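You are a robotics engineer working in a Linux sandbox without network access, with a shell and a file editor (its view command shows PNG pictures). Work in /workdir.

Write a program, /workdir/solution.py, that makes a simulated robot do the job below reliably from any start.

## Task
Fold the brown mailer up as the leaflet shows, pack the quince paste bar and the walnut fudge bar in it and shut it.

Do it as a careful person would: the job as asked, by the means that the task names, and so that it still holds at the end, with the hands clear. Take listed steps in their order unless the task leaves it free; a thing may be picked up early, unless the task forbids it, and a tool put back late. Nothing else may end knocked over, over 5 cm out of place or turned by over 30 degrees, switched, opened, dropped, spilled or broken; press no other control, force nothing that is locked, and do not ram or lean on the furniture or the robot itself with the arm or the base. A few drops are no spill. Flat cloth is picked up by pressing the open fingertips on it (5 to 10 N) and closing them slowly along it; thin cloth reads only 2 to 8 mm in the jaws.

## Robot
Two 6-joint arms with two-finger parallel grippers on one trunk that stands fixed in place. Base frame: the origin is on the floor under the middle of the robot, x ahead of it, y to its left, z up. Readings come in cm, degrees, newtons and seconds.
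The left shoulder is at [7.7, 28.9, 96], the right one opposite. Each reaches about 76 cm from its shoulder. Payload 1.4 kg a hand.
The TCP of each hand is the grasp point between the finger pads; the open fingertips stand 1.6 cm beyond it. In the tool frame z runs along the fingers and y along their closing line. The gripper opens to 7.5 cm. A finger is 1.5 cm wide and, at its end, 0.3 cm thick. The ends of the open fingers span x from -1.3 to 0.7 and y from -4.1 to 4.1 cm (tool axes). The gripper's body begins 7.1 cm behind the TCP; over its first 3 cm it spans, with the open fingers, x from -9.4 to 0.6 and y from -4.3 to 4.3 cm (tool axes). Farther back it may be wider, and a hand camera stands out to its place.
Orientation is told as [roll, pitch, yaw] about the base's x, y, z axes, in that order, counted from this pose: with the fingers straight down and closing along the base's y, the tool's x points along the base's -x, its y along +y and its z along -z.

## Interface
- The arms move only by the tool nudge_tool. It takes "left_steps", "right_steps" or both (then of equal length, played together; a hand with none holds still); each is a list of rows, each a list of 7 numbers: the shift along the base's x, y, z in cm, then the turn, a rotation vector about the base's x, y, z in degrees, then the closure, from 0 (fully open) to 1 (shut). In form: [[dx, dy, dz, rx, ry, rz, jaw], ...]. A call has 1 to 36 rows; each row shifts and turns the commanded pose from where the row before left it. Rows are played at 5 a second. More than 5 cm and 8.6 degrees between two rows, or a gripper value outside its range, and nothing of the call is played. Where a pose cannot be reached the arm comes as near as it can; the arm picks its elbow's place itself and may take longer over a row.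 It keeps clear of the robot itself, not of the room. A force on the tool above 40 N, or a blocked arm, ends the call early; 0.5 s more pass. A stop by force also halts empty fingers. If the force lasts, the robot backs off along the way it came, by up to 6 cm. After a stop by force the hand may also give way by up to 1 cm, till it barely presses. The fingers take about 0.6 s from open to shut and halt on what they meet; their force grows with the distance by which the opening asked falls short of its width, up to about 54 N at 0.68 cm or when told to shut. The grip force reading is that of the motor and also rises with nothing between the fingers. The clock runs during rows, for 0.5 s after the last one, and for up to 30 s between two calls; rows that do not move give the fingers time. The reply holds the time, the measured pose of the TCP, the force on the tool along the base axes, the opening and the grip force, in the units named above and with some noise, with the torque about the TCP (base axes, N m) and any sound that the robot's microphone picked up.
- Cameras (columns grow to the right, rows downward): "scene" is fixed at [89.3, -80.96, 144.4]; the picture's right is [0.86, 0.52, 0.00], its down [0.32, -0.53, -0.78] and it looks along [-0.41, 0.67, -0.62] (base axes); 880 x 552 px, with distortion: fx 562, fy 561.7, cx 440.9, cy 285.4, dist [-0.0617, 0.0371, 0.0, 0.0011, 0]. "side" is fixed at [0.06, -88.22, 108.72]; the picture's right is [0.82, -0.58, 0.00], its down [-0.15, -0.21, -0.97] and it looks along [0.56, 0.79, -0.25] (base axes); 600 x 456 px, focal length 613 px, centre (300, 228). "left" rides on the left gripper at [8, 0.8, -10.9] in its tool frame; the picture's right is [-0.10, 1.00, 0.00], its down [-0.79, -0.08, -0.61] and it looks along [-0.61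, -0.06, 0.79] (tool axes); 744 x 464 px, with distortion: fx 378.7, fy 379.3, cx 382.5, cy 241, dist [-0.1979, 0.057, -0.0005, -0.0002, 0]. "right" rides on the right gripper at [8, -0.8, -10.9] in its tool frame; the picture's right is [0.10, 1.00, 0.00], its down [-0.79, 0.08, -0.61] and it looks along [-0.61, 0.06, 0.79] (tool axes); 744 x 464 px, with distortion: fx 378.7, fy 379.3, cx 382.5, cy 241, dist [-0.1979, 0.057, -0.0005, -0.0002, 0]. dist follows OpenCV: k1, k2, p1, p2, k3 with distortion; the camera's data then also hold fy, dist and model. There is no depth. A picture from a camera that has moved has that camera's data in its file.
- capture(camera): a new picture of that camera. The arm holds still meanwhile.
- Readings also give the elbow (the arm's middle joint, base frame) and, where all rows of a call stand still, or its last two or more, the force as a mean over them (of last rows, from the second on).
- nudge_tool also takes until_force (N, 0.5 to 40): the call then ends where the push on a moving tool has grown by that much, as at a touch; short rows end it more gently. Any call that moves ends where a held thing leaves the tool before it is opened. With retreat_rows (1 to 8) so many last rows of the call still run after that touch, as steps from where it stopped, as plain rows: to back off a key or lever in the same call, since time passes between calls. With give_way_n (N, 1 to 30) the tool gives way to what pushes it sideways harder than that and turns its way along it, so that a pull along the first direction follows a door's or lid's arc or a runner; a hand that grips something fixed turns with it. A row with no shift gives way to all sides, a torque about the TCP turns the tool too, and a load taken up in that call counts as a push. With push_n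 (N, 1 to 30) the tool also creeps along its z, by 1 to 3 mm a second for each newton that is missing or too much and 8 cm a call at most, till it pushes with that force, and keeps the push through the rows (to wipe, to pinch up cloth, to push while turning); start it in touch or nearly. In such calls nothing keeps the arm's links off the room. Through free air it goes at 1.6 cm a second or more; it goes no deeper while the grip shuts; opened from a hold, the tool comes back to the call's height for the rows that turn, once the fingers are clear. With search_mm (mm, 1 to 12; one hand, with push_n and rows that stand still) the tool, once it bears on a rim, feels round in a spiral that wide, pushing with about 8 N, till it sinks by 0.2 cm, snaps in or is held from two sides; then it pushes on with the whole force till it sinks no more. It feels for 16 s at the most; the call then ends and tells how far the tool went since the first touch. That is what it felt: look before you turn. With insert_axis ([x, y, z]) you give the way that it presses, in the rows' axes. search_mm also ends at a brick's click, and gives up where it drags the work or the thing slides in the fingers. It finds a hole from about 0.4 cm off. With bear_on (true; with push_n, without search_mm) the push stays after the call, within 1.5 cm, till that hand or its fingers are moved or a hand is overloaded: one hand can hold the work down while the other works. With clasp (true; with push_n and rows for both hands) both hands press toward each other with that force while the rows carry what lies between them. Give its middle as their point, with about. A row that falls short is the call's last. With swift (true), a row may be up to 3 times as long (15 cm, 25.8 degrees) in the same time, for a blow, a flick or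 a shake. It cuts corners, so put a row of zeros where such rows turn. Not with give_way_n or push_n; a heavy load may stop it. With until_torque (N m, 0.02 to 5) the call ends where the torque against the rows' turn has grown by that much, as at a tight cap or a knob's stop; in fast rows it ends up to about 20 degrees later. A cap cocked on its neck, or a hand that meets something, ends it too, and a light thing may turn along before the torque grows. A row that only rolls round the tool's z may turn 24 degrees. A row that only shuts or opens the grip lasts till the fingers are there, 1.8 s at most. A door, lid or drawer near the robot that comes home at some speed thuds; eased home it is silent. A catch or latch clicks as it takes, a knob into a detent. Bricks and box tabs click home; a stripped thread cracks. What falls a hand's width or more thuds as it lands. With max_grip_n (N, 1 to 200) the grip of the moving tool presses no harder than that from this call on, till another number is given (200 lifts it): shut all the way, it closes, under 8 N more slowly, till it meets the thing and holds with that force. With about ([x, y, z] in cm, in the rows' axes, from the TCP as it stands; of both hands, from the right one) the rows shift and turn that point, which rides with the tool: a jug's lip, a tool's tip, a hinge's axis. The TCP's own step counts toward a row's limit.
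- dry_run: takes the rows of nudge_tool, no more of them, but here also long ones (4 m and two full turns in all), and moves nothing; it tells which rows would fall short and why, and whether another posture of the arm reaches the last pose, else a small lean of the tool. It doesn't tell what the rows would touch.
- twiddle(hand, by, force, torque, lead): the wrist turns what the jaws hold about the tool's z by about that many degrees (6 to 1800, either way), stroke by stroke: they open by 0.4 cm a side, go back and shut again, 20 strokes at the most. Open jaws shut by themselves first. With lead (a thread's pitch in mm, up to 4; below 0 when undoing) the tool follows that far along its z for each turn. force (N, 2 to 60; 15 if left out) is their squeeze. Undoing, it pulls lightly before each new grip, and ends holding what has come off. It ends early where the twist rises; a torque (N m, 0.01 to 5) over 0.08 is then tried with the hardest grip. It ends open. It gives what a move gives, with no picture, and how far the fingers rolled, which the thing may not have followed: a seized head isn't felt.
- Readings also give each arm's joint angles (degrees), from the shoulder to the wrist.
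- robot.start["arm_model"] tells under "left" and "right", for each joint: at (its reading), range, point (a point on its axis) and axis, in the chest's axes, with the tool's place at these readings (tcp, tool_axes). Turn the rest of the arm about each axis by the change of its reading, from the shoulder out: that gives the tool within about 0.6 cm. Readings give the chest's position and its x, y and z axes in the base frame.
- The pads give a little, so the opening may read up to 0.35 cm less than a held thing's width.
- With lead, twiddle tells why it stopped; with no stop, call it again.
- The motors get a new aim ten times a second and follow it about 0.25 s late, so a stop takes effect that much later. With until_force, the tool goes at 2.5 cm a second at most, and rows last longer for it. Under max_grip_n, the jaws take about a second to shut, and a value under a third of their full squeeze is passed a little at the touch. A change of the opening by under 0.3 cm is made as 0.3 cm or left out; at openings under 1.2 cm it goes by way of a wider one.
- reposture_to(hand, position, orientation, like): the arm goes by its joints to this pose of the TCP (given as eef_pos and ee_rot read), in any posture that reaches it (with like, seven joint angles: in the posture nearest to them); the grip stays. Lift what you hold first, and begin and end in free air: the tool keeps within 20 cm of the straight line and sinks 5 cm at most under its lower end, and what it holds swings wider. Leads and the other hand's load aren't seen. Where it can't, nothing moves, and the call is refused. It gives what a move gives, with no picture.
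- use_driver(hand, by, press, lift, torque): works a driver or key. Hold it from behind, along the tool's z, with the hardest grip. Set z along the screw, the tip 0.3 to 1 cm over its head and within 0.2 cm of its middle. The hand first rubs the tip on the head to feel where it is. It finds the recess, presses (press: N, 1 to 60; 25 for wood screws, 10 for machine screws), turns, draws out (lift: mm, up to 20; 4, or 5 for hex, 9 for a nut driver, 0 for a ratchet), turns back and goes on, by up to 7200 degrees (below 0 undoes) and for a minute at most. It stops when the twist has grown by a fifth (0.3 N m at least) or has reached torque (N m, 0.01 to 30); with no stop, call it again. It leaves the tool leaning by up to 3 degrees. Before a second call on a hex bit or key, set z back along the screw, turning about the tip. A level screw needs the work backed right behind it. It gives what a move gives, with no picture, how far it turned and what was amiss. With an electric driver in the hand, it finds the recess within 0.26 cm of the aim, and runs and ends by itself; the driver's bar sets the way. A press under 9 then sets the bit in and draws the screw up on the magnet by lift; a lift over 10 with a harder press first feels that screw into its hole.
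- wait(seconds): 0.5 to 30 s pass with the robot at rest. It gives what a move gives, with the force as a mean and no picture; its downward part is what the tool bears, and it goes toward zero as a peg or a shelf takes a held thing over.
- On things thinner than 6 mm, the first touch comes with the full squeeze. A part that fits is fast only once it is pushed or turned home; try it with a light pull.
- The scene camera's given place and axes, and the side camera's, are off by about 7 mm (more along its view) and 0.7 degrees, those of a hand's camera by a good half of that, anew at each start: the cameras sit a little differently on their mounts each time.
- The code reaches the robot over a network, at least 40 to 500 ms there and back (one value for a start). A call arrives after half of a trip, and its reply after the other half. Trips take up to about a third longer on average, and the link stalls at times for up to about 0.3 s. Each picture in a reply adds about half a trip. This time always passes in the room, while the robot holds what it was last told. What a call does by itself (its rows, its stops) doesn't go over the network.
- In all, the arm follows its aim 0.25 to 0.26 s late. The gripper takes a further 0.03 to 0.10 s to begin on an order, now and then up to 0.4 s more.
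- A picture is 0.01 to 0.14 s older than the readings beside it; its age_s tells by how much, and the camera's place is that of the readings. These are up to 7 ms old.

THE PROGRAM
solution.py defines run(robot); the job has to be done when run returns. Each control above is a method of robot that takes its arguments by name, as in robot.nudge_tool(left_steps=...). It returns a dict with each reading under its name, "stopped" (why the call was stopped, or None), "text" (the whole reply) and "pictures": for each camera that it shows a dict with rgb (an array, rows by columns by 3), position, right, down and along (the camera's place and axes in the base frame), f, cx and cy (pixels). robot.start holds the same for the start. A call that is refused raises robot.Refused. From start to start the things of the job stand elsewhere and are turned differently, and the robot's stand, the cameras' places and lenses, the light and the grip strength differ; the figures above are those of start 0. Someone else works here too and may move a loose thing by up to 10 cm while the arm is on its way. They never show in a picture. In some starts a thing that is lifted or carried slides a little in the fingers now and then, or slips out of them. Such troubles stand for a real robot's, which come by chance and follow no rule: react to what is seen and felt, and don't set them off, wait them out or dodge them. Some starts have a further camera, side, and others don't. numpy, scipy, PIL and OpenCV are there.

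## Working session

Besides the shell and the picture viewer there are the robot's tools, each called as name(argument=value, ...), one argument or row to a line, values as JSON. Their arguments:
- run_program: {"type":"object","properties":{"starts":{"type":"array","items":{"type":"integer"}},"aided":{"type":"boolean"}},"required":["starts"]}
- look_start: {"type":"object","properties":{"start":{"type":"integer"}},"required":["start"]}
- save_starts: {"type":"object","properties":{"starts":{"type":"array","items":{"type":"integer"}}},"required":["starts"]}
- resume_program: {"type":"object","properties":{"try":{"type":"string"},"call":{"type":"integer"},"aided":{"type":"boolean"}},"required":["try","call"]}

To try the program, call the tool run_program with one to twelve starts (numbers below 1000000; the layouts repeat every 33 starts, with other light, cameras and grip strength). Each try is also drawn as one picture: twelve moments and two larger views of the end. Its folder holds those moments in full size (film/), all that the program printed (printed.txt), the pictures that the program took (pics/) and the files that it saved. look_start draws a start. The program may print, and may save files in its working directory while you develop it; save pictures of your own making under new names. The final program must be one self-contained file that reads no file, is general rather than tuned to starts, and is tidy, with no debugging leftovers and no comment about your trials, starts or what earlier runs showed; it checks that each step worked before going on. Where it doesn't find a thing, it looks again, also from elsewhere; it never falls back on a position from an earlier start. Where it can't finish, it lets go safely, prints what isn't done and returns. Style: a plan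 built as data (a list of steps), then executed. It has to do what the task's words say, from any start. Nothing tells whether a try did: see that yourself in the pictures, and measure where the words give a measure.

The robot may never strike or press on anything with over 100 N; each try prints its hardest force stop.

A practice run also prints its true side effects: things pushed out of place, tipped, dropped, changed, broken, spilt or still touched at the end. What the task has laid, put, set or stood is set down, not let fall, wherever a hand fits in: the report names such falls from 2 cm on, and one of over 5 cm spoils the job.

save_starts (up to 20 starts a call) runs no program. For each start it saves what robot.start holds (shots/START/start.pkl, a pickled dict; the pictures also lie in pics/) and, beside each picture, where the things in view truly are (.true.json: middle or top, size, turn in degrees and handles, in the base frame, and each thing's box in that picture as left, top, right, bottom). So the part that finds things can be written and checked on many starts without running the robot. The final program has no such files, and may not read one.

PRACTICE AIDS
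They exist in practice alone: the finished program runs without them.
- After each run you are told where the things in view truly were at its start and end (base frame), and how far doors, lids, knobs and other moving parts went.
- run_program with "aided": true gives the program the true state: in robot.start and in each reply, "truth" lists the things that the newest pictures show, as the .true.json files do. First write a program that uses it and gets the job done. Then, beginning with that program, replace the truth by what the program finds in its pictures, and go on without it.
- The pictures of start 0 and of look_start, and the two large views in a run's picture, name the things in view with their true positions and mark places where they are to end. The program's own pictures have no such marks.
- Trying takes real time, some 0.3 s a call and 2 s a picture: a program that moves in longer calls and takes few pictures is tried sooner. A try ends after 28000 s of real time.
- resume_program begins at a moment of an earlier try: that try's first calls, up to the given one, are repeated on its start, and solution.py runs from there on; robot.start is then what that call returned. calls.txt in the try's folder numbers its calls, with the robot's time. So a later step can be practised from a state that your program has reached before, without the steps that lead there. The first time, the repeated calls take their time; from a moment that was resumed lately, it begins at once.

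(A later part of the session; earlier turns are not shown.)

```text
Not done: fold and lock the right side wall; fold and lock the left side wall; pack the quince paste bar; pack the walnut fudge bar; fold the left wing; fold the right wing; fold the tuck flap; tip the lid forward; shut the lid
END 10.3 call 419 t872 cpu24 pics 77 M(40.9,9.9,74.2 y-88 t0) err(0.2 0.4 0.2) Lfear=88/84 Lbear=84/81 Rfear=79/90 Rbear=81/90 Rtop=73/88 Rin=116/91
tries 3.2 7.2 10.2 10.3

start 28: the program ran to its end; ended at 1002 s after 540 calls; force stops 0; side effects: none; picture: runs/077_start28/film.png
truly, at the start (base frame, cm): brown mailer middle [32.5, 0.9, 74.1], turned -91.0 degrees; quince paste bar middle [41.3, 28.5, 74.9], turned -173.0 degrees; brown mailer inside top [32.9, 0.9, 74.3], turned -91.0 degrees; walnut fudge bar middle [27.5, -36.7, 74.8], turned -40.0 degrees; brown mailer left outer wall middle [32.8, 13.3, 74.1], turned to -0.0 degrees (shut 90.0, open 0.0); brown mailer left wall top middle [32.9, 16.7, 74.1], turned to 0.0 degrees (shut 90.0, open 0.0); brown mailer left front ear middle [24.2, 12.6, 74.1], turned to -0.0 degrees (shut 90.0, open 0.0); brown mailer left inner wall middle [32.9, 20.1, 74.1], turned to 0.0 degrees (shut 90.0, open 0.0); brown mailer left back ear middle [41.3, 12.3, 74.1], turned to 0.0 degrees (shut 90.0, open 0.0); brown mailer front wall middle [23.9, 1.1, 74.1], turned to 0.0 degrees (shut 90.0, open 0.0); brown mailer right wall top middle [32.2, -14.8, 74.1], turned to 0.0 degrees (shut 90.0, open 0.0); brown mailer back wall middle [41.3, 0.8, 74.1], turned to -0.0 degrees (shut 90.0, open 0.0); brown mailer right inner wall middle [32.1, -18.2, 74.1], turned to 0.0 degrees (shut 90.0, open 0.0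); brown mailer right outer wall middle [32.3, -11.5, 74.1], turned to -0.0 degrees (shut 90.0, open 0.0); brown mailer right front ear middle [23.7, -10.4, 74.1], turned to -0.0 degrees (shut 90.0, open 0.0); brown mailer right back ear middle [40.9, -10.7, 74.1], turned to 0.0 degrees (shut 90.0, open 0.0)
truly, at the end (base frame, cm): brown mailer middle [42.2, 6.5, 74.1], turned -92.0 degrees; quince paste bar middle [42.6, 6.6, 75.2], turned 88.0 degrees; brown mailer inside top [42.6, 6.4, 74.3], turned -92.0 degrees; walnut fudge bar middle [41.7, 6.3, 77.0], turned 89.0 degrees; brown mailer right lid wing middle [48.1, -4.2, 85.8], turned to 1.2 degrees (shut 90.0, open 0.0); brown mailer left lid wing middle [48.8, 16.7, 85.8], turned to -0.0 degrees (shut 90.0, open 0.0); brown mailer right wall top middle [41.9, -2.6, 80.2], turned to 93.0 degrees (shut 90.0, open 0.0); brown mailer left wall top middle [42.5, 15.5, 80.2], turned to 93.0 degrees (shut 90.0, open 0.0); brown mailer left front ear middle [39.3, 15.6, 77.1], turned to 89.5 degrees (shut 90.0, open 0.0); brown mailer right front ear middle [38.7, -2.4, 77.1], turned to 89.5 degrees (shut 90.0, open 0.0); brown mailer right outer wall middle [41.9, -2.9, 77.2], turned to 89.6 degrees (shut 90.0, open 0.0); brown mailer tuck flap middle [48.7, 6.3, 93.8], turned to 18.7 degrees (shut 90.0, open 0.0); brown mailer left outer wall middle [42.5, 15.8, 77.2], turned to 89.6 degrees (shut 90.0, open 0.0); brown mailer right inner wall middle [41.9, -2.2, 77.2], turned to 86.4 degrees (shut 90.0, open 0.0); brown mailer left inner wall middle [42.5, 15.1, 77.2], turned to 86.4 degrees (shut 90.0, open 0.0); brown mailer right back ear middle [45.0, -2.6, 77.0], turned to 89.5 degrees (shut 90.0, open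 0.0)
truly, parts that move: brown mailer left outer wall turns from 90 (shut) to 0 (open) degrees: -0 at the start, -0.1 to 90.7 on the way, 89.6 at the end; brown mailer left wall top turns from 90 (shut) to 0 (open) degrees: 0 at the start, -0.5 to 99.5 on the way, 93 at the end; brown mailer left front ear turns from 90 (shut) to 0 (open) degrees: -0 at the start, -13.2 to 154.3 on the way, 89.5 at the end; brown mailer left inner wall turns from 90 (shut) to 0 (open) degrees: 0 at the start, -0.1 to 106.5 on the way, 86.4 at the end; brown mailer left back ear turns from 90 (shut) to 0 (open) degrees: 0 at the start, -52 to 150.8 on the way, 89.5 at the end; brown mailer front wall turns from 90 (shut) to 0 (open) degrees: 0 at the start, 0 to 142.7 on the way, 89.4 at the end; brown mailer right wall top turns from 90 (shut) to 0 (open) degrees: 0 at the start, -0.4 to 98.7 on the way, 93 at the end; brown mailer back wall turns from 90 (shut) to 0 (open) degrees: -0 at the start, -0 to 154.4 on the way, 90.8 at the end
lay the blank crosswise: the left hand has strayed from its way
raise the back wall: the mailer is not to be seen
fold and lock the right side wall: the right hand has strayed from its way
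fold and lock the left side wall: the move was cut short (row 1 (row 1: the arm would meet the other arm; short by 2.2 cm and 3.0 degrees))
fold the left wing: the left hand cannot reach [50.2 23.1 90.4]
fold the left wing: the left hand cannot reach [50.3 23.1 89.9]
fold the left wing: the left hand cannot reach [50.3 23.1 90.1]
Not done: fold the left wing; fold the right wing; fold the tuck flap; tip the lid forward; shut the lid
END 14.3 call 540 t1002 cpu37 pics 117 M(42.2,6.5,74.1 y-92 t0) err(0.3 -0.1 -0.3) Ltop=90/93 Lin=90/86 Rtop=89/93 Rin=90/86
tries 3.2 3.3 5.2 7.2 10.2 11.2 14.2 14.3

start 24: the program ran to its end; ended at 238 s after 161 calls; force stops 0; side effects: none; picture: runs/077_start24/film.png
truly, at the start (base frame, cm): brown mailer middle [41.2, 0.1, 74.1], turned 112.0 degrees; quince paste bar middle [46.5, 38.3, 74.9], turned 5.0 degrees; brown mailer inside top [40.8, -0.1, 74.3], turned 112.0 degrees; walnut fudge bar middle [31.2, -32.3, 74.8], turned -98.0 degrees; brown mailer right inner wall middle [34.0, 17.8, 74.1], turned to 0.0 degrees (shut 90.0, open 0.0); brown mailer right wall top middle [35.2, 14.7, 74.1], turned to 0.0 degrees (shut 90.0, open 0.0); brown mailer left back ear middle [37.6, -13.8, 74.1], turned to 0.0 degrees (shut 90.0, open 0.0); brown mailer right outer wall middle [36.5, 11.5, 74.1], turned to -0.0 degrees (shut 90.0, open 0.0); brown mailer left lid wing middle [29.1, -16.2, 74.1], turned to 0.0 degrees (shut 90.0, open 0.0); brown mailer left wall top middle [47.2, -14.6, 74.1], turned to 0.0 degrees (shut 90.0, open 0.0); brown mailer left inner wall middle [48.4, -17.6, 74.1], turned to 0.0 degrees (shut 90.0, open 0.0); brown mailer left outer wall middle [45.9, -11.4, 74.1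], turned to -0.0 degrees (shut 90.0, open 0.0); brown mailer right front ear middle [44.8, 13.9, 74.1], turned to -0.0 degrees (shut 90.0, open 0.0); brown mailer right back ear middle [28.9, 7.5, 74.1], turned to 0.0 degrees (shut 90.0, open 0.0); brown mailer back wall middle [33.1, -3.2, 74.1], turned to -0.0 degrees (shut 90.0, open 0.0); brown mailer lid middle [25.2, -6.5, 74.1], turned to -0.0 degrees (shut 90.0, open 0.0)
truly, at the end (base frame, cm): brown mailer middle [38.0, 5.7, 74.2], turned 155.0 degrees; quince paste bar middle [42.2, 41.7, 74.9], turned -1.0 degrees; brown mailer inside top [37.8, 5.3, 74.3], turned 155.0 degrees; walnut fudge bar middle [42.3, -41.4, 74.8], turned 180.0 degrees; brown mailer tuck flap middle [27.4, -17.4, 74.2], turned to 0.0 degrees (shut 90.0, open 0.0); brown mailer lid middle [30.8, -10.0, 74.2], turned to -0.0 degrees (shut 90.0, open 0.0); brown mailer right front ear middle [31.1, 18.3, 74.2], turned to 0.1 degrees (shut 90.0, open 0.0); brown mailer left lid wing middle [40.2, -14.4, 74.2], turned to 0.1 degrees (shut 90.0, open 0.0); brown mailer right lid wing middle [21.2, -5.7, 74.2], turned to 0.0 degrees (shut 90.0, open 0.0); brown mailer back wall middle [34.3, -2.2, 74.2], turned to -0.0 degrees (shut 90.0, open 0.0); brown mailer right inner wall middle [20.6, 13.7, 74.2], turned to 0.1 degrees (shut 90.0, open 0.0); brown mailer right wall top middle [23.6, 12.3, 74.2], turned to 0.2 degrees (shut 90.0, open 0.0); brown mailer right outer wall middle [26.7, 10.9, 74.2], turned to 0.1 degrees (shut 90.0, open 0.0); brown mailer left back ear middle [44.8, -6.9, 74.2], turned to 1.2 degrees (shut 90.0, open 0.0); brown mailer front wall middle [41.6, 13.6, 74.2], turned to 0.0 degrees (shut 90.0,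 open 0.0); brown mailer right back ear middle [23.9, 2.7, 74.2], turned to 0.2 degrees (shut 90.0, open 0.0)
truly, parts that move: brown mailer right inner wall turns from 90 (shut) to 0 (open) degrees: 0 at the start, 0 to 0.1 on the way, 0.1 at the end; brown mailer right wall top turns from 90 (shut) to 0 (open) degrees: 0 at the start, 0 to 0.2 on the way, 0.2 at the end; brown mailer left back ear turns from 90 (shut) to 0 (open) degrees: 0 at the start, 0 to 3.2 on the way, 1.2 at the end; brown mailer right outer wall turns from 90 (shut) to 0 (open) degrees: -0 at the start, -0 to 0.5 on the way, 0.1 at the end; brown mailer left lid wing turns from 90 (shut) to 0 (open) degrees: 0 at the start, 0 to 0.1 on the way, 0.1 at the end; brown mailer left wall top turns from 90 (shut) to 0 (open) degrees: 0 at the start, -0.1 to 0 on the way, -0.1 at the end; brown mailer left inner wall turns from 90 (shut) to 0 (open) degrees: 0 at the start, 0 to 0 on the way, -0 at the end; brown mailer left outer wall turns from 90 (shut) to 0 (open) degrees: -0 at the start, -0 to 0.1 on the way, 0.1 at the end
lay the blank crosswise: the mailer is out of reach
lay the blank crosswise: the mailer is out of reach
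lay the blank crosswise: the mailer is out of reach
lay the blank crosswise: the mailer is out of reach
lay the blank crosswise: the mailer is out of reach
lay the blank crosswise: the mailer is out of reach
lay the blank crosswise: the mailer is out of reach
lay the blank crosswise: the mailer is out of reach
Not done: lay the blank crosswise; raise the front wall; raise the back wall; stand both walls upright; turn the mailer to face the robot; fold the left ears in; fold the right ears in; fold and lock the right side wall; fold and lock the left side wall; pack the quince paste bar; pack the walnut fudge bar; fold the left wing; fold the right wing; fold the tuck flap; tip the lid forward; shut the lid
END 3.10 call 161 t237 cpu11 pics 62 M(38.0,5.7,74.2 y155 t0) err(0.1 -0.1 0.7) 
tries 3.2 3.3 3.4 3.5 3.6 3.7 3.8 3.9 3.10

start 16: the program ran to its end; ended at 1181 s after 533 calls; force stops 0; side effects: none; picture: runs/077_start16/film.png
truly, at the start (base frame, cm): brown mailer middle [36.1, 1.1, 74.1], turned -87.0 degrees; quince paste bar middle [44.4, 39.8, 74.9], turned -162.0 degrees; brown mailer inside top [36.5, 1.2, 74.3], turned -87.0 degrees; walnut fudge bar middle [49.6, -37.0, 74.8], turned 20.0 degrees; brown mailer left outer wall middle [35.4, 13.5, 74.1], turned to -0.0 degrees (shut 90.0, open 0.0); brown mailer left front ear middle [26.9, 12.1, 74.1], turned to -0.0 degrees (shut 90.0, open 0.0); brown mailer left wall top middle [35.2, 16.9, 74.1], turned to 0.0 degrees (shut 90.0, open 0.0); brown mailer left inner wall middle [35.0, 20.2, 74.1], turned to 0.0 degrees (shut 90.0, open 0.0); brown mailer right front ear middle [28.2, -10.9, 74.1], turned to -0.0 degrees (shut 90.0, open 0.0); brown mailer right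 wall top middle [37.1, -14.6, 74.1], turned to 0.0 degrees (shut 90.0, open 0.0); brown mailer front wall middle [27.4, 0.6, 74.1], turned to 0.0 degrees (shut 90.0, open 0.0); brown mailer right outer wall middle [36.8, -11.2, 74.1], turned to -0.0 degrees (shut 90.0, open 0.0); brown mailer right inner wall middle [37.3, -17.9, 74.1], turned to 0.0 degrees (shut 90.0, open 0.0); brown mailer left back ear middle [44.0, 13.1, 74.1], turned to 0.0 degrees (shut 90.0, open 0.0); brown mailer back wall middle [44.8, 1.7, 74.1], turned to -0.0 degrees (shut 90.0, open 0.0); brown mailer right back ear middle [45.3, -9.8, 74.1], turned to 0.0 degrees (shut 90.0, open 0.0)
truly, at the end (base frame, cm): brown mailer middle [39.5, 0.1, 74.1], turned -84.0 degrees; quince paste bar middle [39.9, 0.6, 75.2], turned 92.0 degrees; brown mailer inside top [39.9, 0.2, 74.3], turned -84.0 degrees; walnut fudge bar middle [39.5, -0.4, 77.0], turned 95.0 degrees; brown mailer left wall top middle [38.5, 9.1, 80.2], turned to 92.9 degrees (shut 90.0, open 0.0); brown mailer right wall top middle [40.5, -8.8, 80.2], turned to 92.8 degrees (shut 90.0, open 0.0); brown mailer left front ear middle [35.4, 8.8, 77.1], turned to 89.5 degrees (shut 90.0, open 0.0); brown mailer right front ear middle [37.3, -9.2, 77.1], turned to 89.5 degrees (shut 90.0, open 0.0); brown mailer left outer wall middle [38.5, 9.4, 77.2], turned to 89.6 degrees (shut 90.0, open 0.0); brown mailer left lid wing middle [38.7, 8.3, 77.8], turned to 89.0 degrees (shut 90.0, open 0.0); brown mailer left inner wall middle [38.6, 8.7, 77.2], turned to 86.4 degrees (shut 90.0, open 0.0); brown mailer right outer wall middle [40.5, -9.2, 77.2], turned to 89.6 degrees (shut 90.0, open 0.0); brown mailer right lid wing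 middle [40.5, -8.0, 77.8], turned to 89.0 degrees (shut 90.0, open 0.0); brown mailer right inner wall middle [40.4, -8.4, 77.2], turned to 86.5 degrees (shut 90.0, open 0.0); brown mailer left back ear middle [41.6, 9.4, 77.0], turned to 89.5 degrees (shut 90.0, open 0.0); brown mailer lid middle [39.5, 0.1, 80.0], turned to 91.5 degrees (shut 90.0, open 0.0)
truly, parts that move: brown mailer left outer wall turns from 90 (shut) to 0 (open) degrees: -0 at the start, -0 to 90.5 on the way, 89.6 at the end; brown mailer left front ear turns from 90 (shut) to 0 (open) degrees: -0 at the start, -26.5 to 152.5 on the way, 89.5 at the end; brown mailer left wall top turns from 90 (shut) to 0 (open) degrees: 0 at the start, -0.8 to 99.3 on the way, 92.9 at the end; brown mailer left inner wall turns from 90 (shut) to 0 (open) degrees: 0 at the start, -0.1 to 106.2 on the way, 86.4 at the end; brown mailer right front ear turns from 90 (shut) to 0 (open) degrees: -0 at the start, -26.5 to 152.5 on the way, 89.5 at the end; brown mailer right wall top turns from 90 (shut) to 0 (open) degrees: 0 at the start, -0.5 to 96 on the way, 92.8 at the end; brown mailer front wall turns from 90 (shut) to 0 (open) degrees: 0 at the start, 0 to 147.6 on the way, 89.3 at the end; brown mailer right outer wall turns from 90 (shut) to 0 (open) degrees: -0 at the start, -0 to 93.2 on the way, 89.6 at the end
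clear the quince paste bar out of the way: the quince paste bar has been moved
The mailer is folded, packed and shut.
END 18.1 call 533 t1180 cpu34 pics 118 M(39.5,0.1,74.1 y-84 t0) err(0.3 -0.2 -0.3) tuck=85/88 Ltop=89/93 Lin=90/86 Rtop=89/93 Rwing=78/89
tries 1.2 3.2 7.2

start 2: the program ran to its end; ended at 843 s after 418 calls; force stops 1, the hardest at 40 N; side effects: none; picture: runs/077_start2/film.png
truly, at the start (base frame, cm): brown mailer middle [45.4, -0.4, 74.1], turned -101.0 degrees; quince paste bar middle [44.0, 29.9, 74.9], turned -59.0 degrees; brown mailer inside top [45.8, -0.5, 74.3], turned -101.0 degrees; walnut fudge bar middle [50.7, -35.7, 74.8], turned -159.0 degrees; neck gasket middle [42.6, -71.0, 74.3], turned -90.0 degrees; neck collar middle [42.6, -80.0, 74.4], turned -90.0 degrees; riser tube middle [62.6, -71.0, 83.6], turned -90.0 degrees; level sleeve middle [62.6, -65.0, 77.5], turned -90.0 degrees; draining block middle [62.6, -71.0, 75.9], turned -90.0 degrees; brown mailer right inner wall middle [41.7, -19.2, 74.1], turned to 0.0 degrees (shut 90.0, open 0.0); gas charger middle [62.6, -76.5, 77.8], turned -90.0 degrees; brown mailer right wall top middle [42.3, -15.9, 74.1], turned to 0.0 degrees (shut 90.0, open 0.0)
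truly, at the end (base frame, cm): brown mailer middle [41.5, 1.5, 74.1], turned -97.0 degrees; quince paste bar middle [41.8, 41.0, 74.9], turned 0.0 degrees; brown mailer inside top [41.9, 1.4, 74.3], turned -97.0 degrees; walnut fudge bar middle [41.7, -41.9, 74.8], turned -180.0 degrees; brown mailer right lid wing middle [47.0, -9.7, 85.7], turned to 1.2 degrees (shut 90.0, open 0.0); brown mailer right wall top middle [40.5, -7.5, 80.2], turned to 93.2 degrees (shut 90.0, open 0.0); brown mailer left lid wing middle [49.5, 11.1, 85.7], turned to 0.0 degrees (shut 90.0, open 0.0); brown mailer right front ear middle [37.3, -7.1, 77.1], turned to 89.5 degrees (shut 90.0, open 0.0); brown mailer left front ear middle [39.4, 11.1, 77.1], turned to 83.6 degrees (shut 90.0, open 0.0); brown mailer right outer wall middle [40.5, -7.8, 77.2], turned to 89.5 degrees (shut 90.0, open 0.0); brown mailer tuck flap middle [48.8, 0.6, 93.7], turned to 16.4 degrees (shut 90.0, open 0.0); brown mailer right inner wall middle [40.5, -7.1, 77.2], turned to 86.2 degrees (shut 90.0, open 0.0); brown mailer left inner wall middle [43.8, 20.5, 74.2], turned to -0.1 degrees (shut 90.0, open 0.0); brown mailer right back ear middle [43.7, -7.8, 77.1], turned to 89.5 degrees (shut 90.0, open 0.0); brown mailer left wall top middle [43.4, 17.2, 74.2], turned to -0.1 degrees (shut 90.0, open 0.0); brown mailer left outer wall middle [43.0, 13.8, 74.2], turned to 0.1 degrees (shut 90.0, open 0.0)
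truly, parts that move: brown mailer right inner wall turns from 90 (shut) to 0 (open) degrees: 0 at the start, 0 to 110.2 on the way, 86.2 at the end; brown mailer right wall top turns from 90 (shut) to 0 (open) degrees: 0 at the start, -0.8 to 99 on the way, 93.2 at the end; brown mailer left front ear turns from 90 (shut) to 0 (open) degrees: -0 at the start, -29.4 to 151.2 on the way, 83.6 at the end; brown mailer right front ear turns from 90 (shut) to 0 (open) degrees: -0 at the start, -29.4 to 157 on the way, 89.5 at the end; brown mailer right outer wall turns from 90 (shut) to 0 (open) degrees: -0 at the start, -2.1 to 91.2 on the way, 89.5 at the end; brown mailer left inner wall turns from 90 (shut) to 0 (open) degrees: 0 at the start, -0.1 to 0 on the way, -0.1 at the end; brown mailer left wall top turns from 90 (shut) to 0 (open) degrees: 0 at the start, -0.1 to 0 on the way, -0.1 at the end; brown mailer left outer wall turns from 90 (shut) to 0 (open) degrees: -0 at the start, -0.2 to 0.8 on the way, 0.1 at the end
fold and lock the right side wall: the move was cut short (stopped in row 4 (right hand): the force on the tool passed its limit at 40 N (the readings are from after the stop); the commanded pose is now the measured one)
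fold and lock the right side wall: the right hand cannot reach [40.9 -7.1 80.9]
Not done: fold and lock the right side wall; fold and lock the left side wall; pack the quince paste bar; pack the walnut fudge bar; fold the left wing; fold the right wing; fold the tuck flap; tip the lid forward; shut the lid
END 10.3 call 418 t841 cpu25 pics 86 M(41.5,1.5,74.1 y-97 t0) err(0.7 0.4 0.3) Rfear=80/90 Rbear=81/90 Rtop=74/93 Rin=115/86
tries 3.2 7.2 10.2 10.3

start 4: the program ran to its end; ended at 866 s after 456 calls; force stops 0; side effects: none; picture: runs/077_start4/film.png
truly, at the start (base frame, cm): brown mailer middle [38.8, 6.0, 74.1], turned -145.0 degrees; quince paste bar middle [48.5, 38.1, 74.9], turned -104.0 degrees; brown mailer inside top [39.1, 5.7, 74.3], turned -145.0 degrees; walnut fudge bar middle [42.2, -31.3, 74.8], turned 7.0 degrees; brown mailer front wall middle [33.9, 13.2, 74.1], turned to 0.0 degrees (shut 90.0, open 0.0); brown mailer left front ear middle [43.4, 19.6, 74.1], turned to -0.0 degrees (shut 90.0, open 0.0); brown mailer left outer wall middle [49.0, 13.1, 74.1], turned to -0.0 degrees (shut 90.0, open 0.0); brown mailer right front ear middle [24.5, 6.6, 74.1], turned to -0.0 degrees (shut 90.0, open 0.0); riser tube middle [52.6, -66.0, 83.6], turned -90.0 degrees; brown mailer left wall top middle [51.8, 15.0, 74.1], turned to 0.0 degrees (shut 90.0, open 0.0); neck gasket middle [32.6, -66.0, 74.3], turned -90.0 degrees; brown mailer left inner wall middle [54.6, 16.9, 74.1], turned to 0.0 degrees (shut 90.0, open 0.0); brown mailer right outer wall middle [28.6, -1.0, 74.1], turned to -0.0 degrees (shut 90.0, open 0.0); brown mailer back wall middle [43.8, -1.1, 74.1], turned to -0.0 degrees (shut 90.0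, open 0.0); brown mailer left back ear middle [53.2, 5.5, 74.1], turned to 0.0 degrees (shut 90.0, open 0.0); brown mailer right wall top middle [25.9, -2.9, 74.1], turned to 0.0 degrees (shut 90.0, open 0.0)
truly, at the end (base frame, cm): brown mailer middle [35.4, 6.5, 74.1], turned -79.0 degrees; quince paste bar middle [42.5, 41.4, 74.9], turned 179.0 degrees; brown mailer inside top [35.8, 6.6, 74.3], turned -79.0 degrees; walnut fudge bar middle [42.5, -41.8, 74.8], turned 0.0 degrees; brown mailer left lid wing middle [39.8, 18.1, 85.8], turned to 0.0 degrees (shut 90.0, open 0.0); brown mailer left inner wall middle [32.0, 23.5, 77.6], turned to 57.5 degrees (shut 90.0, open 0.0); brown mailer right lid wing middle [43.9, -2.4, 85.8], turned to 1.0 degrees (shut 90.0, open 0.0); brown mailer tuck flap middle [42.3, 7.9, 93.8], turned to 14.3 degrees (shut 90.0, open 0.0); brown mailer right wall top middle [37.2, -2.3, 80.2], turned to 93.0 degrees (shut 90.0, open 0.0); brown mailer right front ear middle [34.0, -2.9, 77.2], turned to 89.5 degrees (shut 90.0, open 0.0); brown mailer left wall top middle [32.3, 22.0, 74.8], turned to 4.4 degrees (shut 90.0, open 0.0); brown mailer left front ear middle [30.0, 15.7, 77.1], turned to 64.1 degrees (shut 90.0, open 0.0); brown mailer left back ear middle [36.8, 17.0, 77.1], turned to 65.9 degrees (shut 90.0, open 0.0); brown mailer right outer wall middle [37.3, -2.6, 77.2], turned to 89.5 degrees (shut 90.0, open 0.0); brown mailer right inner wall middle [37.1, -1.9, 77.2], turned to 86.3 degrees (shut 90.0, open 0.0); brown mailer lid middle [41.9, 7.8, 85.7], turned to -6.1 degrees (shut 90.0, open 0.0)
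truly, parts that move: brown mailer front wall turns from 90 (shut) to 0 (open) degrees: 0 at the start, 0 to 144.4 on the way, 88 at the end; brown mailer left front ear turns from 90 (shut) to 0 (open) degrees: -0 at the start, -17.9 to 152.8 on the way, 64.1 at the end; brown mailer left outer wall turns from 90 (shut) to 0 (open) degrees: -0 at the start, -0.3 to 19.8 on the way, 5.1 at the end; brown mailer right front ear turns from 90 (shut) to 0 (open) degrees: -0 at the start, -17.9 to 151.9 on the way, 89.5 at the end; brown mailer left wall top turns from 90 (shut) to 0 (open) degrees: 0 at the start, -0.5 to 18 on the way, 4.4 at the end; brown mailer left inner wall turns from 90 (shut) to 0 (open) degrees: 0 at the start, 0 to 100.5 on the way, 57.5 at the end; brown mailer right outer wall turns from 90 (shut) to 0 (open) degrees: -0 at the start, -0 to 93.9 on the way, 89.5 at the end; brown mailer back wall turns from 90 (shut) to 0 (open) degrees: -0 at the start, -0 to 148.7 on the way, 88.3 at the end
fold and lock the right side wall: the move was cut short (row 1 (row 1: the arm would meet the other arm; short by 2.1 cm and 4.0 degrees))
fold and lock the left side wall: the left side wall does not close
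fold and lock the left side wall: the move was cut short (row 1 (row 1: the arm would meet the robot's body; short by 1.3 cm and 0.0 degrees))
fold and lock the left side wall: the move was cut short (row 1 (row 1: the arm would meet the robot's body; short by 1.3 cm and 0.0 degrees))
Not done: fold and lock the left side wall; pack the quince paste bar; pack the walnut fudge bar; fold the left wing; fold the right wing; fold the tuck flap; tip the lid forward; shut the lid
END 11.3 call 456 t866 cpu28 pics 101 M(35.4,6.5,74.1 y-79 t0) err(0.2 0.2 1.0) Lfear=88/64 Lbear=69/66 Ltop=64/4 Lin=-6/58 Rtop=90/93 Rin=90/86
tries 3.2 7.2 10.2 11.2 11.3

start 7: the program ran to its end; ended at 1056 s after 539 calls; force stops 0; side effects: none; picture: runs/077_start7/film.png
truly, at the start (base frame, cm): brown mailer middle [51.0, -6.6, 74.1], turned 133.0 degrees; quince paste bar middle [44.0, 21.2, 74.9], turned 9.0 degrees; brown mailer inside top [50.7, -6.9, 74.3], turned 133.0 degrees; walnut fudge bar middle [37.4, -41.8, 74.8], turned -171.0 degrees; brown mailer right inner wall middle [37.9, 7.3, 74.1], turned to 0.0 degrees (shut 90.0, open 0.0); brown mailer right back ear middle [36.9, -4.1, 74.1], turned to 0.0 degrees (shut 90.0, open 0.0); brown mailer right wall top middle [40.2, 4.9, 74.1], turned to 0.0 degrees (shut 90.0, open 0.0); brown mailer right outer wall middle [42.5, 2.4, 74.1], turned to -0.0 degrees (shut 90.0, open 0.0); brown mailer right lid wing middle [31.2, -10.9, 74.1], turned to 0.0 degrees (shut 90.0, open 0.0); brown mailer tuck flap middle [32.5, -24.0, 74.1], turned to -0.0 degrees (shut 90.0, open 0.0); brown mailer lid middle [38.4, -18.4, 74.1], turned to -0.0 degrees (shut 90.0, open 0.0); brown mailer back wall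 middle [44.7, -12.6, 74.1], turned to -0.0 degrees (shut 90.0, open 0.0); brown mailer right front ear middle [49.4, 7.6, 74.1], turned to -0.0 degrees (shut 90.0, open 0.0); brown mailer left lid wing middle [45.6, -26.1, 74.1], turned to 0.0 degrees (shut 90.0, open 0.0); brown mailer left back ear middle [52.6, -20.8, 74.1], turned to 0.0 degrees (shut 90.0, open 0.0); brown mailer front wall middle [57.3, -0.7, 74.1], turned to 0.0 degrees (shut 90.0, open 0.0)
truly, at the end (base frame, cm): brown mailer middle [39.7, -1.0, 74.1], turned -84.0 degrees; quince paste bar middle [39.7, -0.8, 75.2], turned -85.0 degrees; brown mailer inside top [40.1, -0.9, 74.3], turned -84.0 degrees; walnut fudge bar middle [39.8, -0.7, 77.0], turned -84.0 degrees; brown mailer left lid wing middle [42.5, 8.0, 85.9], turned to 77.6 degrees (shut 90.0, open 0.0); brown mailer right lid wing middle [46.7, -10.7, 85.8], turned to 1.0 degrees (shut 90.0, open 0.0); brown mailer left wall top middle [38.8, 8.0, 80.2], turned to 93.0 degrees (shut 90.0, open 0.0); brown mailer right wall top middle [40.7, -10.0, 80.2], turned to 92.9 degrees (shut 90.0, open 0.0); brown mailer tuck flap middle [45.4, -0.4, 93.8], turned to 15.6 degrees (shut 90.0, open 0.0); brown mailer left front ear middle [35.6, 7.6, 77.1], turned to 89.5 degrees (shut 90.0, open 0.0); brown mailer right front ear middle [37.6, -10.3, 77.1], turned to 89.5 degrees (shut 90.0, open 0.0); brown mailer left outer wall middle [38.7, 8.3, 77.2], turned to 89.6 degrees (shut 90.0, open 0.0); brown mailer left inner wall middle [38.8, 7.6, 77.2], turned to 86.3 degrees (shut 90.0, open 0.0); brown mailer right outer wall middle [40.8, -10.3, 77.2], turned to 89.6 degrees (shut 90.0, open 0.0); brown mailer right inner wall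 middle [40.7, -9.6, 77.2], turned to 86.4 degrees (shut 90.0, open 0.0); brown mailer left back ear middle [41.9, 8.3, 77.0], turned to 89.5 degrees (shut 90.0, open 0.0)
truly, parts that move: brown mailer right inner wall turns from 90 (shut) to 0 (open) degrees: 0 at the start, 0 to 106.5 on the way, 86.4 at the end; brown mailer right back ear turns from 90 (shut) to 0 (open) degrees: 0 at the start, -51.2 to 149 on the way, 89.5 at the end; brown mailer right wall top turns from 90 (shut) to 0 (open) degrees: 0 at the start, -1 to 98.3 on the way, 92.9 at the end; brown mailer right outer wall turns from 90 (shut) to 0 (open) degrees: -0 at the start, -0 to 92.8 on the way, 89.6 at the end; brown mailer right lid wing turns from 90 (shut) to 0 (open) degrees: 0 at the start, 0 to 5.4 on the way, 1 at the end; brown mailer tuck flap turns from 90 (shut) to 0 (open) degrees: -0 at the start, -0 to 39.9 on the way, 15.6 at the end; brown mailer lid turns from 90 (shut) to 0 (open) degrees: -0 at the start, -26.4 to 9.8 on the way, -4.9 at the end; brown mailer back wall turns from 90 (shut) to 0 (open) degrees: -0 at the start, -0 to 154 on the way, 91.2 at the end
fold and lock the right side wall: the move was cut short (row 1 (row 1: the arm would meet the other arm; short by 2.1 cm and 3.0 degrees))
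fold and lock the left side wall: the move was cut short (row 1 (row 1: the arm would meet the other arm; short by 2.4 cm and 4.0 degrees))
fold the left wing: the left hand cannot reach [43.1  5.  86.8]
fold the left wing: the left hand cannot reach [41.5  5.3 86.4]
fold the left wing: the left hand cannot reach [41.6  5.2 86.5]
Not done: fold the left wing; fold the right wing; fold the tuck flap; tip the lid forward; shut the lid
END 14.3 call 539 t1056 cpu35 pics 109 M(39.7,-1.0,74.1 y-84 t0) err(0.8 0.4 0.5) lid=-8/-5 Ltop=89/93 Lin=90/86 Rtop=90/93 Rin=90/86
tries 3.2 7.2 10.2 11.2 14.2 14.3

start 9: the program ran to its end; ended at 611 s after 333 calls; force stops 0; side effects: none; picture: runs/077_start9/film.png
truly, at the start (base frame, cm): brown mailer middle [49.9, -11.4, 74.1], turned -13.0 degrees; quince paste bar middle [42.2, 19.0, 74.9], turned -173.0 degrees; brown mailer inside top [50.0, -11.0, 74.3], turned -13.0 degrees; walnut fudge bar middle [48.6, -29.8, 74.8], turned -146.0 degrees; brown mailer left inner wall middle [31.3, -7.2, 74.1], turned to -0.0 degrees (shut 90.0, open 0.0); brown mailer left wall top middle [34.5, -7.9, 74.1], turned to -0.0 degrees (shut 90.0, open 0.0); brown mailer left back ear middle [40.6, -0.5, 74.1], turned to 0.0 degrees (shut 90.0, open 0.0); brown mailer left lid wing middle [43.6, 7.8, 74.1], turned to 0.0 degrees (shut 90.0, open 0.0); brown mailer left outer wall middle [37.8, -8.6, 74.1], turned to -0.0 degrees (shut 90.0, open 0.0); neck gasket middle [42.6, -66.0, 74.3], turned -90.0 degrees; neck collar middle [42.6, -75.0, 74.4], turned -90.0 degrees; brown mailer left front ear middle [36.8, -17.2, 74.1], turned to -0.0 degrees (shut 90.0, open 0.0); brown mailer back wall middle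 [51.8, -2.9, 74.1], turned to -0.0 degrees (shut 90.0, open 0.0); brown mailer lid middle [53.7, 5.4, 74.1], turned to -0.0 degrees (shut 90.0, open 0.0); brown mailer tuck flap middle [55.6, 13.4, 74.1], turned to -0.0 degrees (shut 90.0, open 0.0); riser tube middle [62.6, -66.0, 83.6], turned -90.0 degrees
truly, at the end (base frame, cm): brown mailer middle [34.5, 5.0, 74.1], turned -92.0 degrees; quince paste bar middle [42.8, 41.1, 74.9], turned 179.0 degrees; brown mailer inside top [34.9, 5.0, 74.3], turned -92.0 degrees; walnut fudge bar middle [41.9, -41.9, 74.8], turned 180.0 degrees; brown mailer right inner wall middle [34.2, -6.7, 82.3], turned to 14.9 degrees (shut 90.0, open 0.0); brown mailer right lid wing middle [42.6, -5.7, 85.5], turned to 0.8 degrees (shut 90.0, open 0.0); brown mailer right wall top middle [34.1, -8.0, 79.3], turned to 48.1 degrees (shut 90.0, open 0.0); brown mailer left lid wing middle [43.4, 15.2, 85.4], turned to 0.1 degrees (shut 90.0, open 0.0); brown mailer right front ear middle [30.5, -4.0, 77.5], turned to 86.6 degrees (shut 90.0, open 0.0); brown mailer right outer wall middle [34.2, -6.2, 76.6], turned to 51.4 degrees (shut 90.0, open 0.0); brown mailer left front ear middle [31.1, 14.5, 77.5], turned to 81.8 degrees (shut 90.0, open 0.0); brown mailer tuck flap middle [44.7, 4.7, 93.3], turned to 16.1 degrees (shut 90.0, open 0.0); brown mailer right back ear middle [38.0, -4.4, 77.5], turned to 83.2 degrees (shut 90.0, open 0.0); brown mailer left inner wall middle [35.2, 24.1, 74.2], turned to 0.0 degrees (shut 90.0, open 0.0); brown mailer left wall top middle [35.1, 20.8, 74.2], turned to -0.0 degrees (shut 90.0, open 0.0); brown mailer left back ear middle [38.6, 14.3, 77.5], turned to 81.0 degrees (shut 90.0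, open 0.0)
truly, parts that move: brown mailer left inner wall turns from 90 (shut) to 0 (open) degrees: -0 at the start, -0 to -0 on the way, 0 at the end; brown mailer left wall top turns from 90 (shut) to 0 (open) degrees: -0 at the start, -0 to -0 on the way, -0 at the end; brown mailer left back ear turns from 90 (shut) to 0 (open) degrees: 0 at the start, -27.9 to 150 on the way, 81 at the end; brown mailer left lid wing turns from 90 (shut) to 0 (open) degrees: 0 at the start, 0 to 0.1 on the way, 0.1 at the end; brown mailer left outer wall turns from 90 (shut) to 0 (open) degrees: -0 at the start, -0 to 0.1 on the way, 0 at the end; brown mailer left front ear turns from 90 (shut) to 0 (open) degrees: -0 at the start, -27.5 to 152.2 on the way, 81.8 at the end; brown mailer back wall turns from 90 (shut) to 0 (open) degrees: -0 at the start, -0 to 148.3 on the way, 79.1 at the end; brown mailer lid turns from 90 (shut) to 0 (open) degrees: -0 at the start, -20.2 to 9.9 on the way, -6.7 at the end
fold and lock the right side wall: the move was cut short (row 1 (row 1: the arm would meet the other arm; short by 2.2 cm and 4.0 degrees))
fold and lock the right side wall: the move was cut short (row 4 (row 4: the arm would meet the robot's body; short by 1.8 cm and 3.0 degrees))
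fold and lock the right side wall: the move was cut short (row 1 (row 1: the arm would meet the robot's body; short by 1.3 cm and 3.0 degrees))
Not done: fold and lock the right side wall; fold and lock the left side wall; pack the quince paste bar; pack the walnut fudge bar; fold the left wing; fold the right wing; fold the tuck flap; tip the lid forward; shut the lid
END 10.3 call 333 t611 cpu22 pics 77 M(34.5,5.0,74.1 y-92 t0) err(-0.2 0.5 0.2) fwall=83/79 bwall=76/79 Lfear=92/82 Rout=28/51 Rtop=60/48 Rin=120/15
tries 7.2 10.2 10.3
```

```bash
cd /workdir; cat dev/lg.sh; C=190 dev/lg.sh 77_9 10.1 10.2 | cut -c1-190; C=190 dev/lg.sh 77_7 10.1 10.2 | grep -A12 "roll_flap" | head -24| cut -c1-190
```

```text
#!/bin/bash
# lg.sh RUN_START FROM TO [exclude regex]
r=${1%_*}; k=${1#*_}; f=$(printf "/workdir/runs/%03d_start%s/log.txt" $r $k)
sed -n "/^== $2/,/^== $3/p" $f | grep -a -v -E "${4:-stand_back|let_go}" | sed 's/-0\.0\b/0/g; s/ 0\.0\b/ 0/g; s/(0\.0\b/(0/g; s/,74\.[12] /,/; s/ t0)/)/; s/ True / /; s/  */ /g' | cut -c1-${C:-170}
== 10.1 fold and lock the right side wall call 255 t467 M(41.2,-0.4,y-90) err(0.3 0.4 0.3) fwall=78/81
 256 hold_floor l(-3.5 -4.7 12.9)e(0.5 0.3 -0.1) 
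 257 hold_down l(-1.8 -0.6 1.0) 
 258 hold_down l(-1.7 -0.6 0.7)e(0.3 -0.3 0.4)F(-2 -3 23) 
 259 straighten_walls r(7.7 -9.8 10.7) 
 260 straighten_walls r(7.5 -6.3 3.3)F(1 -6 5) fwall=92
 261 straighten_walls r(7.4 -9.2 13.9) fwall=88
 262 straighten_walls r(17.9 -1.4 14.5) 
 263 straighten_walls r(7.8 10.6 2.0)e(0 -0.4 -0.8) 
 264 straighten_walls r(7.8 6.1 2.0)e(0 -0.4 -0.8) bwall=92
 265 straighten_walls r(19.9 6.1 10.1)e(0.1 -0.4 -0.7) bwall=87
 266 meet_edge r(23.4 -0.1 6.8) 
 267 meet_edge r(23.3 0 0.7) 
 268 meet_edge r(22.0 0 0.1)F(8 -1 4) l(-1.5 -0.7 0.8)e(0.5 -0.4 0.5)F(-4 -1 21) 
 269 pry_flap r(22.0 0 0.1)F(9 -2 0) l(-1.5 -0.7 0.8)e(0.5 -0.4 0.5)F(-5 -2 22) 
 270 pry_flap r(22.0 0 0.5)F(9 -1 -1) l(-1.5 -0.7 0.7)e(0.5 -0.4 0.4)F(-6 -2 23) Rout=2
 271 pry_flap r(21.8 0 1.7)F(8 -2 0) l(-1.5 -0.7 0.8)e(0.5 -0.4 0.5)F(-6 -2 23) Rtop=7 Rin=7
 272 pry_flap r(21.5 0 2.5)F(9 -0 1) l(-1.5 -0.7 0.7)e(0.5 -0.4 0.4)F(-4 -2 22) Rout=-0 Rtop=11 Rin=11
 273 pry_flap r(21.2 0 3.2)F(9 0 2) l(-1.5 -0.7 0.7)e(0.5 -0.4 0.4)F(-5 -2 22) Rtop=15 Rin=15
 274 pry_flap r(20.7 0 3.9)F(8 1 3) l(-1.5 -0.7 0.7)e(0.5 -0.4 0.4)F(-5 -2 22) Rin=23
 275 pry_flap r(20.2 0 4.5)F(8 -2 4) l(-1.5 -0.7 0.8)e(0.5 -0.4 0.5)F(-5 -1 24) Rtop=13 Rin=33
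 276 pry_flap r(25.0 -0.1 10.1)e(0.3 -0.2 -0.4) l(-1.7 -0.7 0.7)e(0.3 -0.4 0.4)F(-1 -1 23) Rtop=-1 Rin=13
 look#20 279 slr 342/369 err(0.3 0.2 0.3) Rtop=2/-1 Rin=9/13 | 
 280 roll_flap r(25.6 -1.2 6.1) 
 281 roll_flap r(21.1 -0.8 0.4) 
 282 roll_flap r(19.5 -1.2 3.8) Rout=11 Rtop=6 Rin=22
 283 roll_flap r(16.8 -1.1 7.6) Rout=34 Rtop=8 Rin=24
 284 roll_flap r(13.0 -1.0 9.0) Rout=59
 285 roll_flap r(10.5 -1.3 8.0) bwall=85 Rfear=88 Rbear=88 Rout=80 Rtop=4 Rin=18
 286 roll_flap r(9.4 -1.7 7.2)e(0.6 -0.7 -0.7) Rfear=90 Rbear=91 Rout=90 Rin=15
 287 roll_flap r(9.3 -1.7 7.2)e(1.3 -0.7 -0.3)F(10 -5 12) Rfear=108 Rbear=98 Rtop=8
 288 roll_flap r(9.2 -1.7 7.2)e(1.6 -0.7 0.1)F(11 -6 16) Rfear=112 Rbear=100
 289 roll_flap r(9.1 -1.8 7.2)e(2.1 -0.8 0.8)F(13 -8 21) Rfear=122 Rbear=103 Rtop=22
 EXTRA 290 nudge_tool {'right hand out of reach, approached as far as the arm can': 'row 4 (row 4: the arm would meet the other arm; short by 0.6 cm and 1.0 degrees)'} None
 EXTRA 291 nudge_tool {'right hand out of reach, approached as far as the arm can': 'row 1 (row 1: the arm would meet the other arm; short by 0.4 cm and 1.0 degrees)'} None
 292 roll_flap r(8.3 -1.2 6.7)e(1.6 -0.2 1.1)F(12 -7 20) fwall=85 Rfear=114 Rbear=106 Rtop=86 Rin=8
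 EXTRA 293 nudge_tool {'left hand out of reach, approached as far as the arm can': 'row 1 (row 1: the arm would meet the other arm; short by 2.2 cm and 4.0 degrees)'} None
 293 ease_off l(-2.1 -0.7 0.6)F(-2 -2 22) 
fold and lock the right side wall: the move was cut short (row 1 (row 1: the arm would meet the other arm; short by 2.2 cm and 4.0 degrees))
 EXTRA 294 nudge_tool {'left hand out of reach, approached as far as the arm can': 'row 1 (row 1: the arm would meet the other arm; short by 3.8 cm and 6.0 degrees)'} None
 look#21 305 slr False 37/804 err(7.1 -5.3 2.3) fwall=87/79 bwall=87/80 Lfear=85/82 Rout=70/52 Rtop=60/48 Rin=80/15 | 
 look#22 305 slr 361/559 err(-0.2 0.8 0.3) fwall=85/79 Lfear=88/82 Rout=24/52 Rtop=60/48 Rin=112/15 | 
== 10.2 fold and lock the right side wall call 305 t566 M(34.4,5.1,y-92) err(-0.2 0.8 0.3) fwall=85/79 Lfear=88/82 Rout=24/52 Rtop=60/48 Rin=112/15
 279 roll_flap r(25.5 -1.3 6.2) 
 280 roll_flap r(20.8 -1.1 0.3) 
 281 roll_flap r(19.5 -1.2 4.1) Rout=11 Rtop=6 Rin=24
 282 roll_flap r(16.6 -1.1 7.5) bwall=88 Rout=33 Rtop=8 Rin=26
 283 roll_flap r(13.1 -1.0 8.9) bwall=86 Rbear=84 Rout=57
 284 roll_flap r(10.5 -1.5 8.0)e(-0.2 -0.5 -0.2) Rfear=88 Rbear=88 Rout=79 Rtop=5 Rin=20
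 285 roll_flap r(9.4 -1.6 7.0)e(0.6 -0.6 -0.8) Rfear=92 Rbear=92 Rout=91 Rin=16
 286 roll_flap r(9.2 -1.6 7.1)e(1.3 -0.6 -0.4)F(8 -4 7) Rfear=110 Rbear=107 Rtop=8
 287 roll_flap r(9.1 -1.6 7.1)e(1.5 -0.6 0.1)F(10 -6 14) Rfear=116 Rbear=111 Rtop=9
 288 roll_flap r(8.9 -1.6 7.2)e(1.9 -0.6 0.8)F(13 -6 16) fwall=85 Rfear=132 Rbear=130 Rout=93 Rtop=13
 289 roll_flap r(6.1 -0.4 6.3)e(-0.6 0.6 0.7)F(8 -5 12) Rfear=116 Rbear=118 Rtop=72 Rin=31
 EXTRA 290 nudge_tool {'left hand out of reach, approached as far as the arm can': 'row 2 (row 2: the arm would meet the other arm; short by 0.8 cm and 1.0 degrees)'} None
 EXTRA 291 nudge_tool {'left hand out of reach, approached as far as the arm can': 'row 1 (row 1: the arm would meet the other arm; short by 2.1 cm and 3.0 degrees)'} None
 291 ease_off l(-2.4 -0.3 0.6)F(0 -1 14) 
fold and lock the right side wall: the move was cut short (row 1 (row 1: the arm would meet the other arm; short by 2.1 cm and 3.0 degrees))
 EXTRA 292 nudge_tool {'left hand out of reach, approached as far as the arm can': 'row 1 (row 1: the arm would meet the other arm; short by 3.5 cm and 6.0 degrees)'} None
 look#23 302 slr False 393/802 err(2.9 -1.9 -5.3) fwall=85/78 bwall=91/84 Lfear=91/79 Lbear=85/81 Rfear=82/86 Rout=70/51 Rtop=60/39 Rin=80/16 | 
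 look#24 302 slr 523/633 err(0.6 0.6 0) fwall=83/78 Lfear=88/79 Lbear=85/81 Rfear=82/86 Rtop=57/39 Rin=-1/16 | 
== 10.2 fold and lock the right side wall call 302 t580 M(38.5,1.6,y-85) err(0.6 0.6 0) fwall=83/78 Lfear=88/79 Lbear=85/81 Rfear=82/86 Rtop=57/39 Rin=-1/16
```

```bash
cd /workdir; for r in 65_13 65_3; do echo $r; C=150 dev/lg.sh $r 11.1 11.2 | grep -a -E "roll_flap|close_wall|does not|look" | head -19; done; echo; C=150 dev/lg.sh 65_22 11.1 12.1 | grep -a -E "roll_flap|close_wall|does not" | tail -n +5| head -10; sed -n 383,402p /tmp/src_065/60_skills.py | grep -n "path"
```

```text
65_13
 look#26 402 slr 381/387 err(0.3 0.5 0.4) Ltop=10/1 Lin=16/26 Rtop=89/93 Rin=90/86 | 
 403 roll_flap l(-25.9 -1.5 6.1)e(-0.4 -0.5 -0.3) 
 404 roll_flap l(-20.8 -1.3 0.2) 
 405 roll_flap l(-19.5 -1.7 3.8)e(0 -0.7 -0.2) Lout=8 Ltop=4 Lin=31
 406 roll_flap l(-16.9 -1.1 7.8) Lout=26 Ltop=8 Lin=40
 407 roll_flap l(-13.0 -0.7 9.4) Lout=48 Ltop=10 Lin=46
 408 roll_flap l(-9.5 -1.0 9.7)e(0.4 0 0.5) Lfear=87 Lbear=87 Lout=68 Ltop=12 Lin=51
 409 roll_flap l(-8.0 -1.0 7.7) Ltop=13 Lin=87
 410 roll_flap l(-7.9 -1.0 6.5)e(-0.9 0 -0.6)F(-3 -0 4) Lfear=93 Lin=105
 411 roll_flap l(-6.8 -1.4 6.0)e(0.1 -0.4 -0.4) Lfear=89 Lbear=89 Lout=83 Ltop=7 Lin=112
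 412 roll_flap l(-6.3 -1.4 5.7)e(0.4 -0.4 0) Lout=90 Ltop=9 Lin=116
 415 roll_flap l(-5.5 -1.4 4.6)e(0.9 -0.4 0.1) Lout=88 Lin=130 M(41.3,0.4,y-89)
 416 roll_flap l(-5.6 -0.8 3.4)e(0.8 0.2 0.3) Lout=90 Lin=138
 417 roll_flap l(-5.9 -0.5 2.5)e(0.5 0.5 0.8) Ltop=11 Lin=140 M(41.4,0.9,y-90)
 418 close_wall l(-7.3 -0.6 2.2)e(0.7 0.4 0.9) Ltop=12
 419 close_wall l(-8.4 -0.4 2.0)e(0.6 0.6 0.7)w0.85 g38 Ltop=57 Lin=122 M(41.4,0.7,74.5 y-90 t2)
 look#27 454 slr 763/775 err(0.3 0.1 0.5) Lbear=81/86 Ltop=72/33 Lin=40/82 Rtop=89/93 Rin=90/86 | 
 look#28 458 slr 756/767 err(0.3 0.1 0.5) Lbear=81/86 Ltop=69/33 Lin=43/82 Rtop=89/93 Rin=90/86 | 
65_3
 look#33 548 slr 355/384 err(0.8 0.3 -0.5) Ltop=10/5 Lin=18/23 Rtop=90/93 Rin=90/86 | 
 549 roll_flap l(-25.8 -1.3 6.1)e(-0.3 -0.3 -0.3) 
 550 roll_flap l(-21.2 -1.0 0.4) 
 551 roll_flap l(-19.5 -1.6 3.9)e(0.1 -0.6 -0.2) Lout=8 Ltop=8 Lin=28
 552 roll_flap l(-16.9 -1.1 7.5) Lout=26 Ltop=13 Lin=37
 553 roll_flap l(-13.0 -0.8 9.5) Lout=49 Lin=39
 554 roll_flap l(-9.6 -0.9 9.6)e(0.3 0.1 0.5) Lfear=87 Lbear=87 Lout=70 Ltop=15 Lin=42
 555 roll_flap l(-7.6 -0.9 8.1) Lout=75 Ltop=18 Lin=72
 556 roll_flap l(-7.8 -0.9 6.5)e(-0.8 0.1 -0.6) Lout=72 Lin=101
 557 roll_flap l(-7.0 -1.2 5.9) fwall=90 Lfear=107 Lout=80 Ltop=8 Lin=111
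 558 roll_flap l(-6.7 -1.2 5.9)F(-3 -1 4) fwall=91 Lfear=114 Lbear=89 Lout=84
 561 roll_flap l(-5.5 -1.0 4.6)e(1.0 0 0.1) Lfear=89 Lout=87 Ltop=14 Lin=125 M(41.0,-0.6,y-91)
 562 roll_flap l(-5.5 -0.8 3.4)e(1.0 0.2 0.3) Lout=90 Lin=134
 563 roll_flap l(-6.3 -0.9 1.8) Lin=138 M(40.9,0.4,y-92)
 564 close_wall l(-7.8 -0.9 1.5) 
 565 close_wall l(-9.0 -1.1 1.2)w0.85 g28 Ltop=58 Lin=122
 look#34 596 slr 746/843 err(0.9 0.1 -1.0) Lbear=82/86 Ltop=71/32 Lin=106/81 Rtop=90/93 Rin=90/86 | 
 look#35 600 slr 741/848 err(1.0 0.2 -1.0) Lbear=82/86 Ltop=68/32 Lin=106/81 Rtop=90/93 Rin=90/86 | 

 393 roll_flap l(-13.1 -0.9 9.3) Lout=56
 394 roll_flap l(-9.8 -1.2 8.9) Lfear=89 Lbear=89 Lout=82 Ltop=6 Lin=23
 395 roll_flap l(-8.0 -1.3 8.2) Lout=90 Ltop=16 Lin=34
 396 roll_flap l(-7.1 -1.3 6.7) Ltop=63
 397 roll_flap l(-6.6 -1.2 6.1) Ltop=78 Lin=32
 398 roll_flap l(-6.5 -1.2 5.8) Ltop=84
 401 roll_flap l(-5.6 -1.1 4.9)e(0.8 -0.1 0.3) Ltop=99 M(40.4,0.9,y-90)
 402 roll_flap l(-5.7 -0.7 3.6)e(0.7 0.3 0.4) Lin=45
 403 roll_flap l(-5.8 -0.5 2.0)e(0.5 0.5 0.3) Lin=55
 404 close_wall l(-7.4 -0.6 1.7)e(0.5 0.4 0.4) 
7:        path = [(10, 28, 4.4, 55, 0), (30, 40, 4.4, 55, 0), (50, 48, 3.8, 45, 3), (70, 54, 3, 35, 6)]
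9:        path = [(outer - 10, top + inner - 10, 3, 35, 6.6), (max(outer, 70), max(top + inner, 54), 2.6, 33, 6.6)]
10:        body.travel({hand: roll_aims(body, hand, path)[0].moved(4 * UP + 2 * out)})
11:    path += [step for step in ((86, 62, 2.1, 30, 6.6), (90, 85, 1.9, 24, 5), (90, 105, 1.9, 16, None))
15:    body.trace({hand: roll_aims(body, hand, path + [(90, 120, 2.2, 8, None)])})
```

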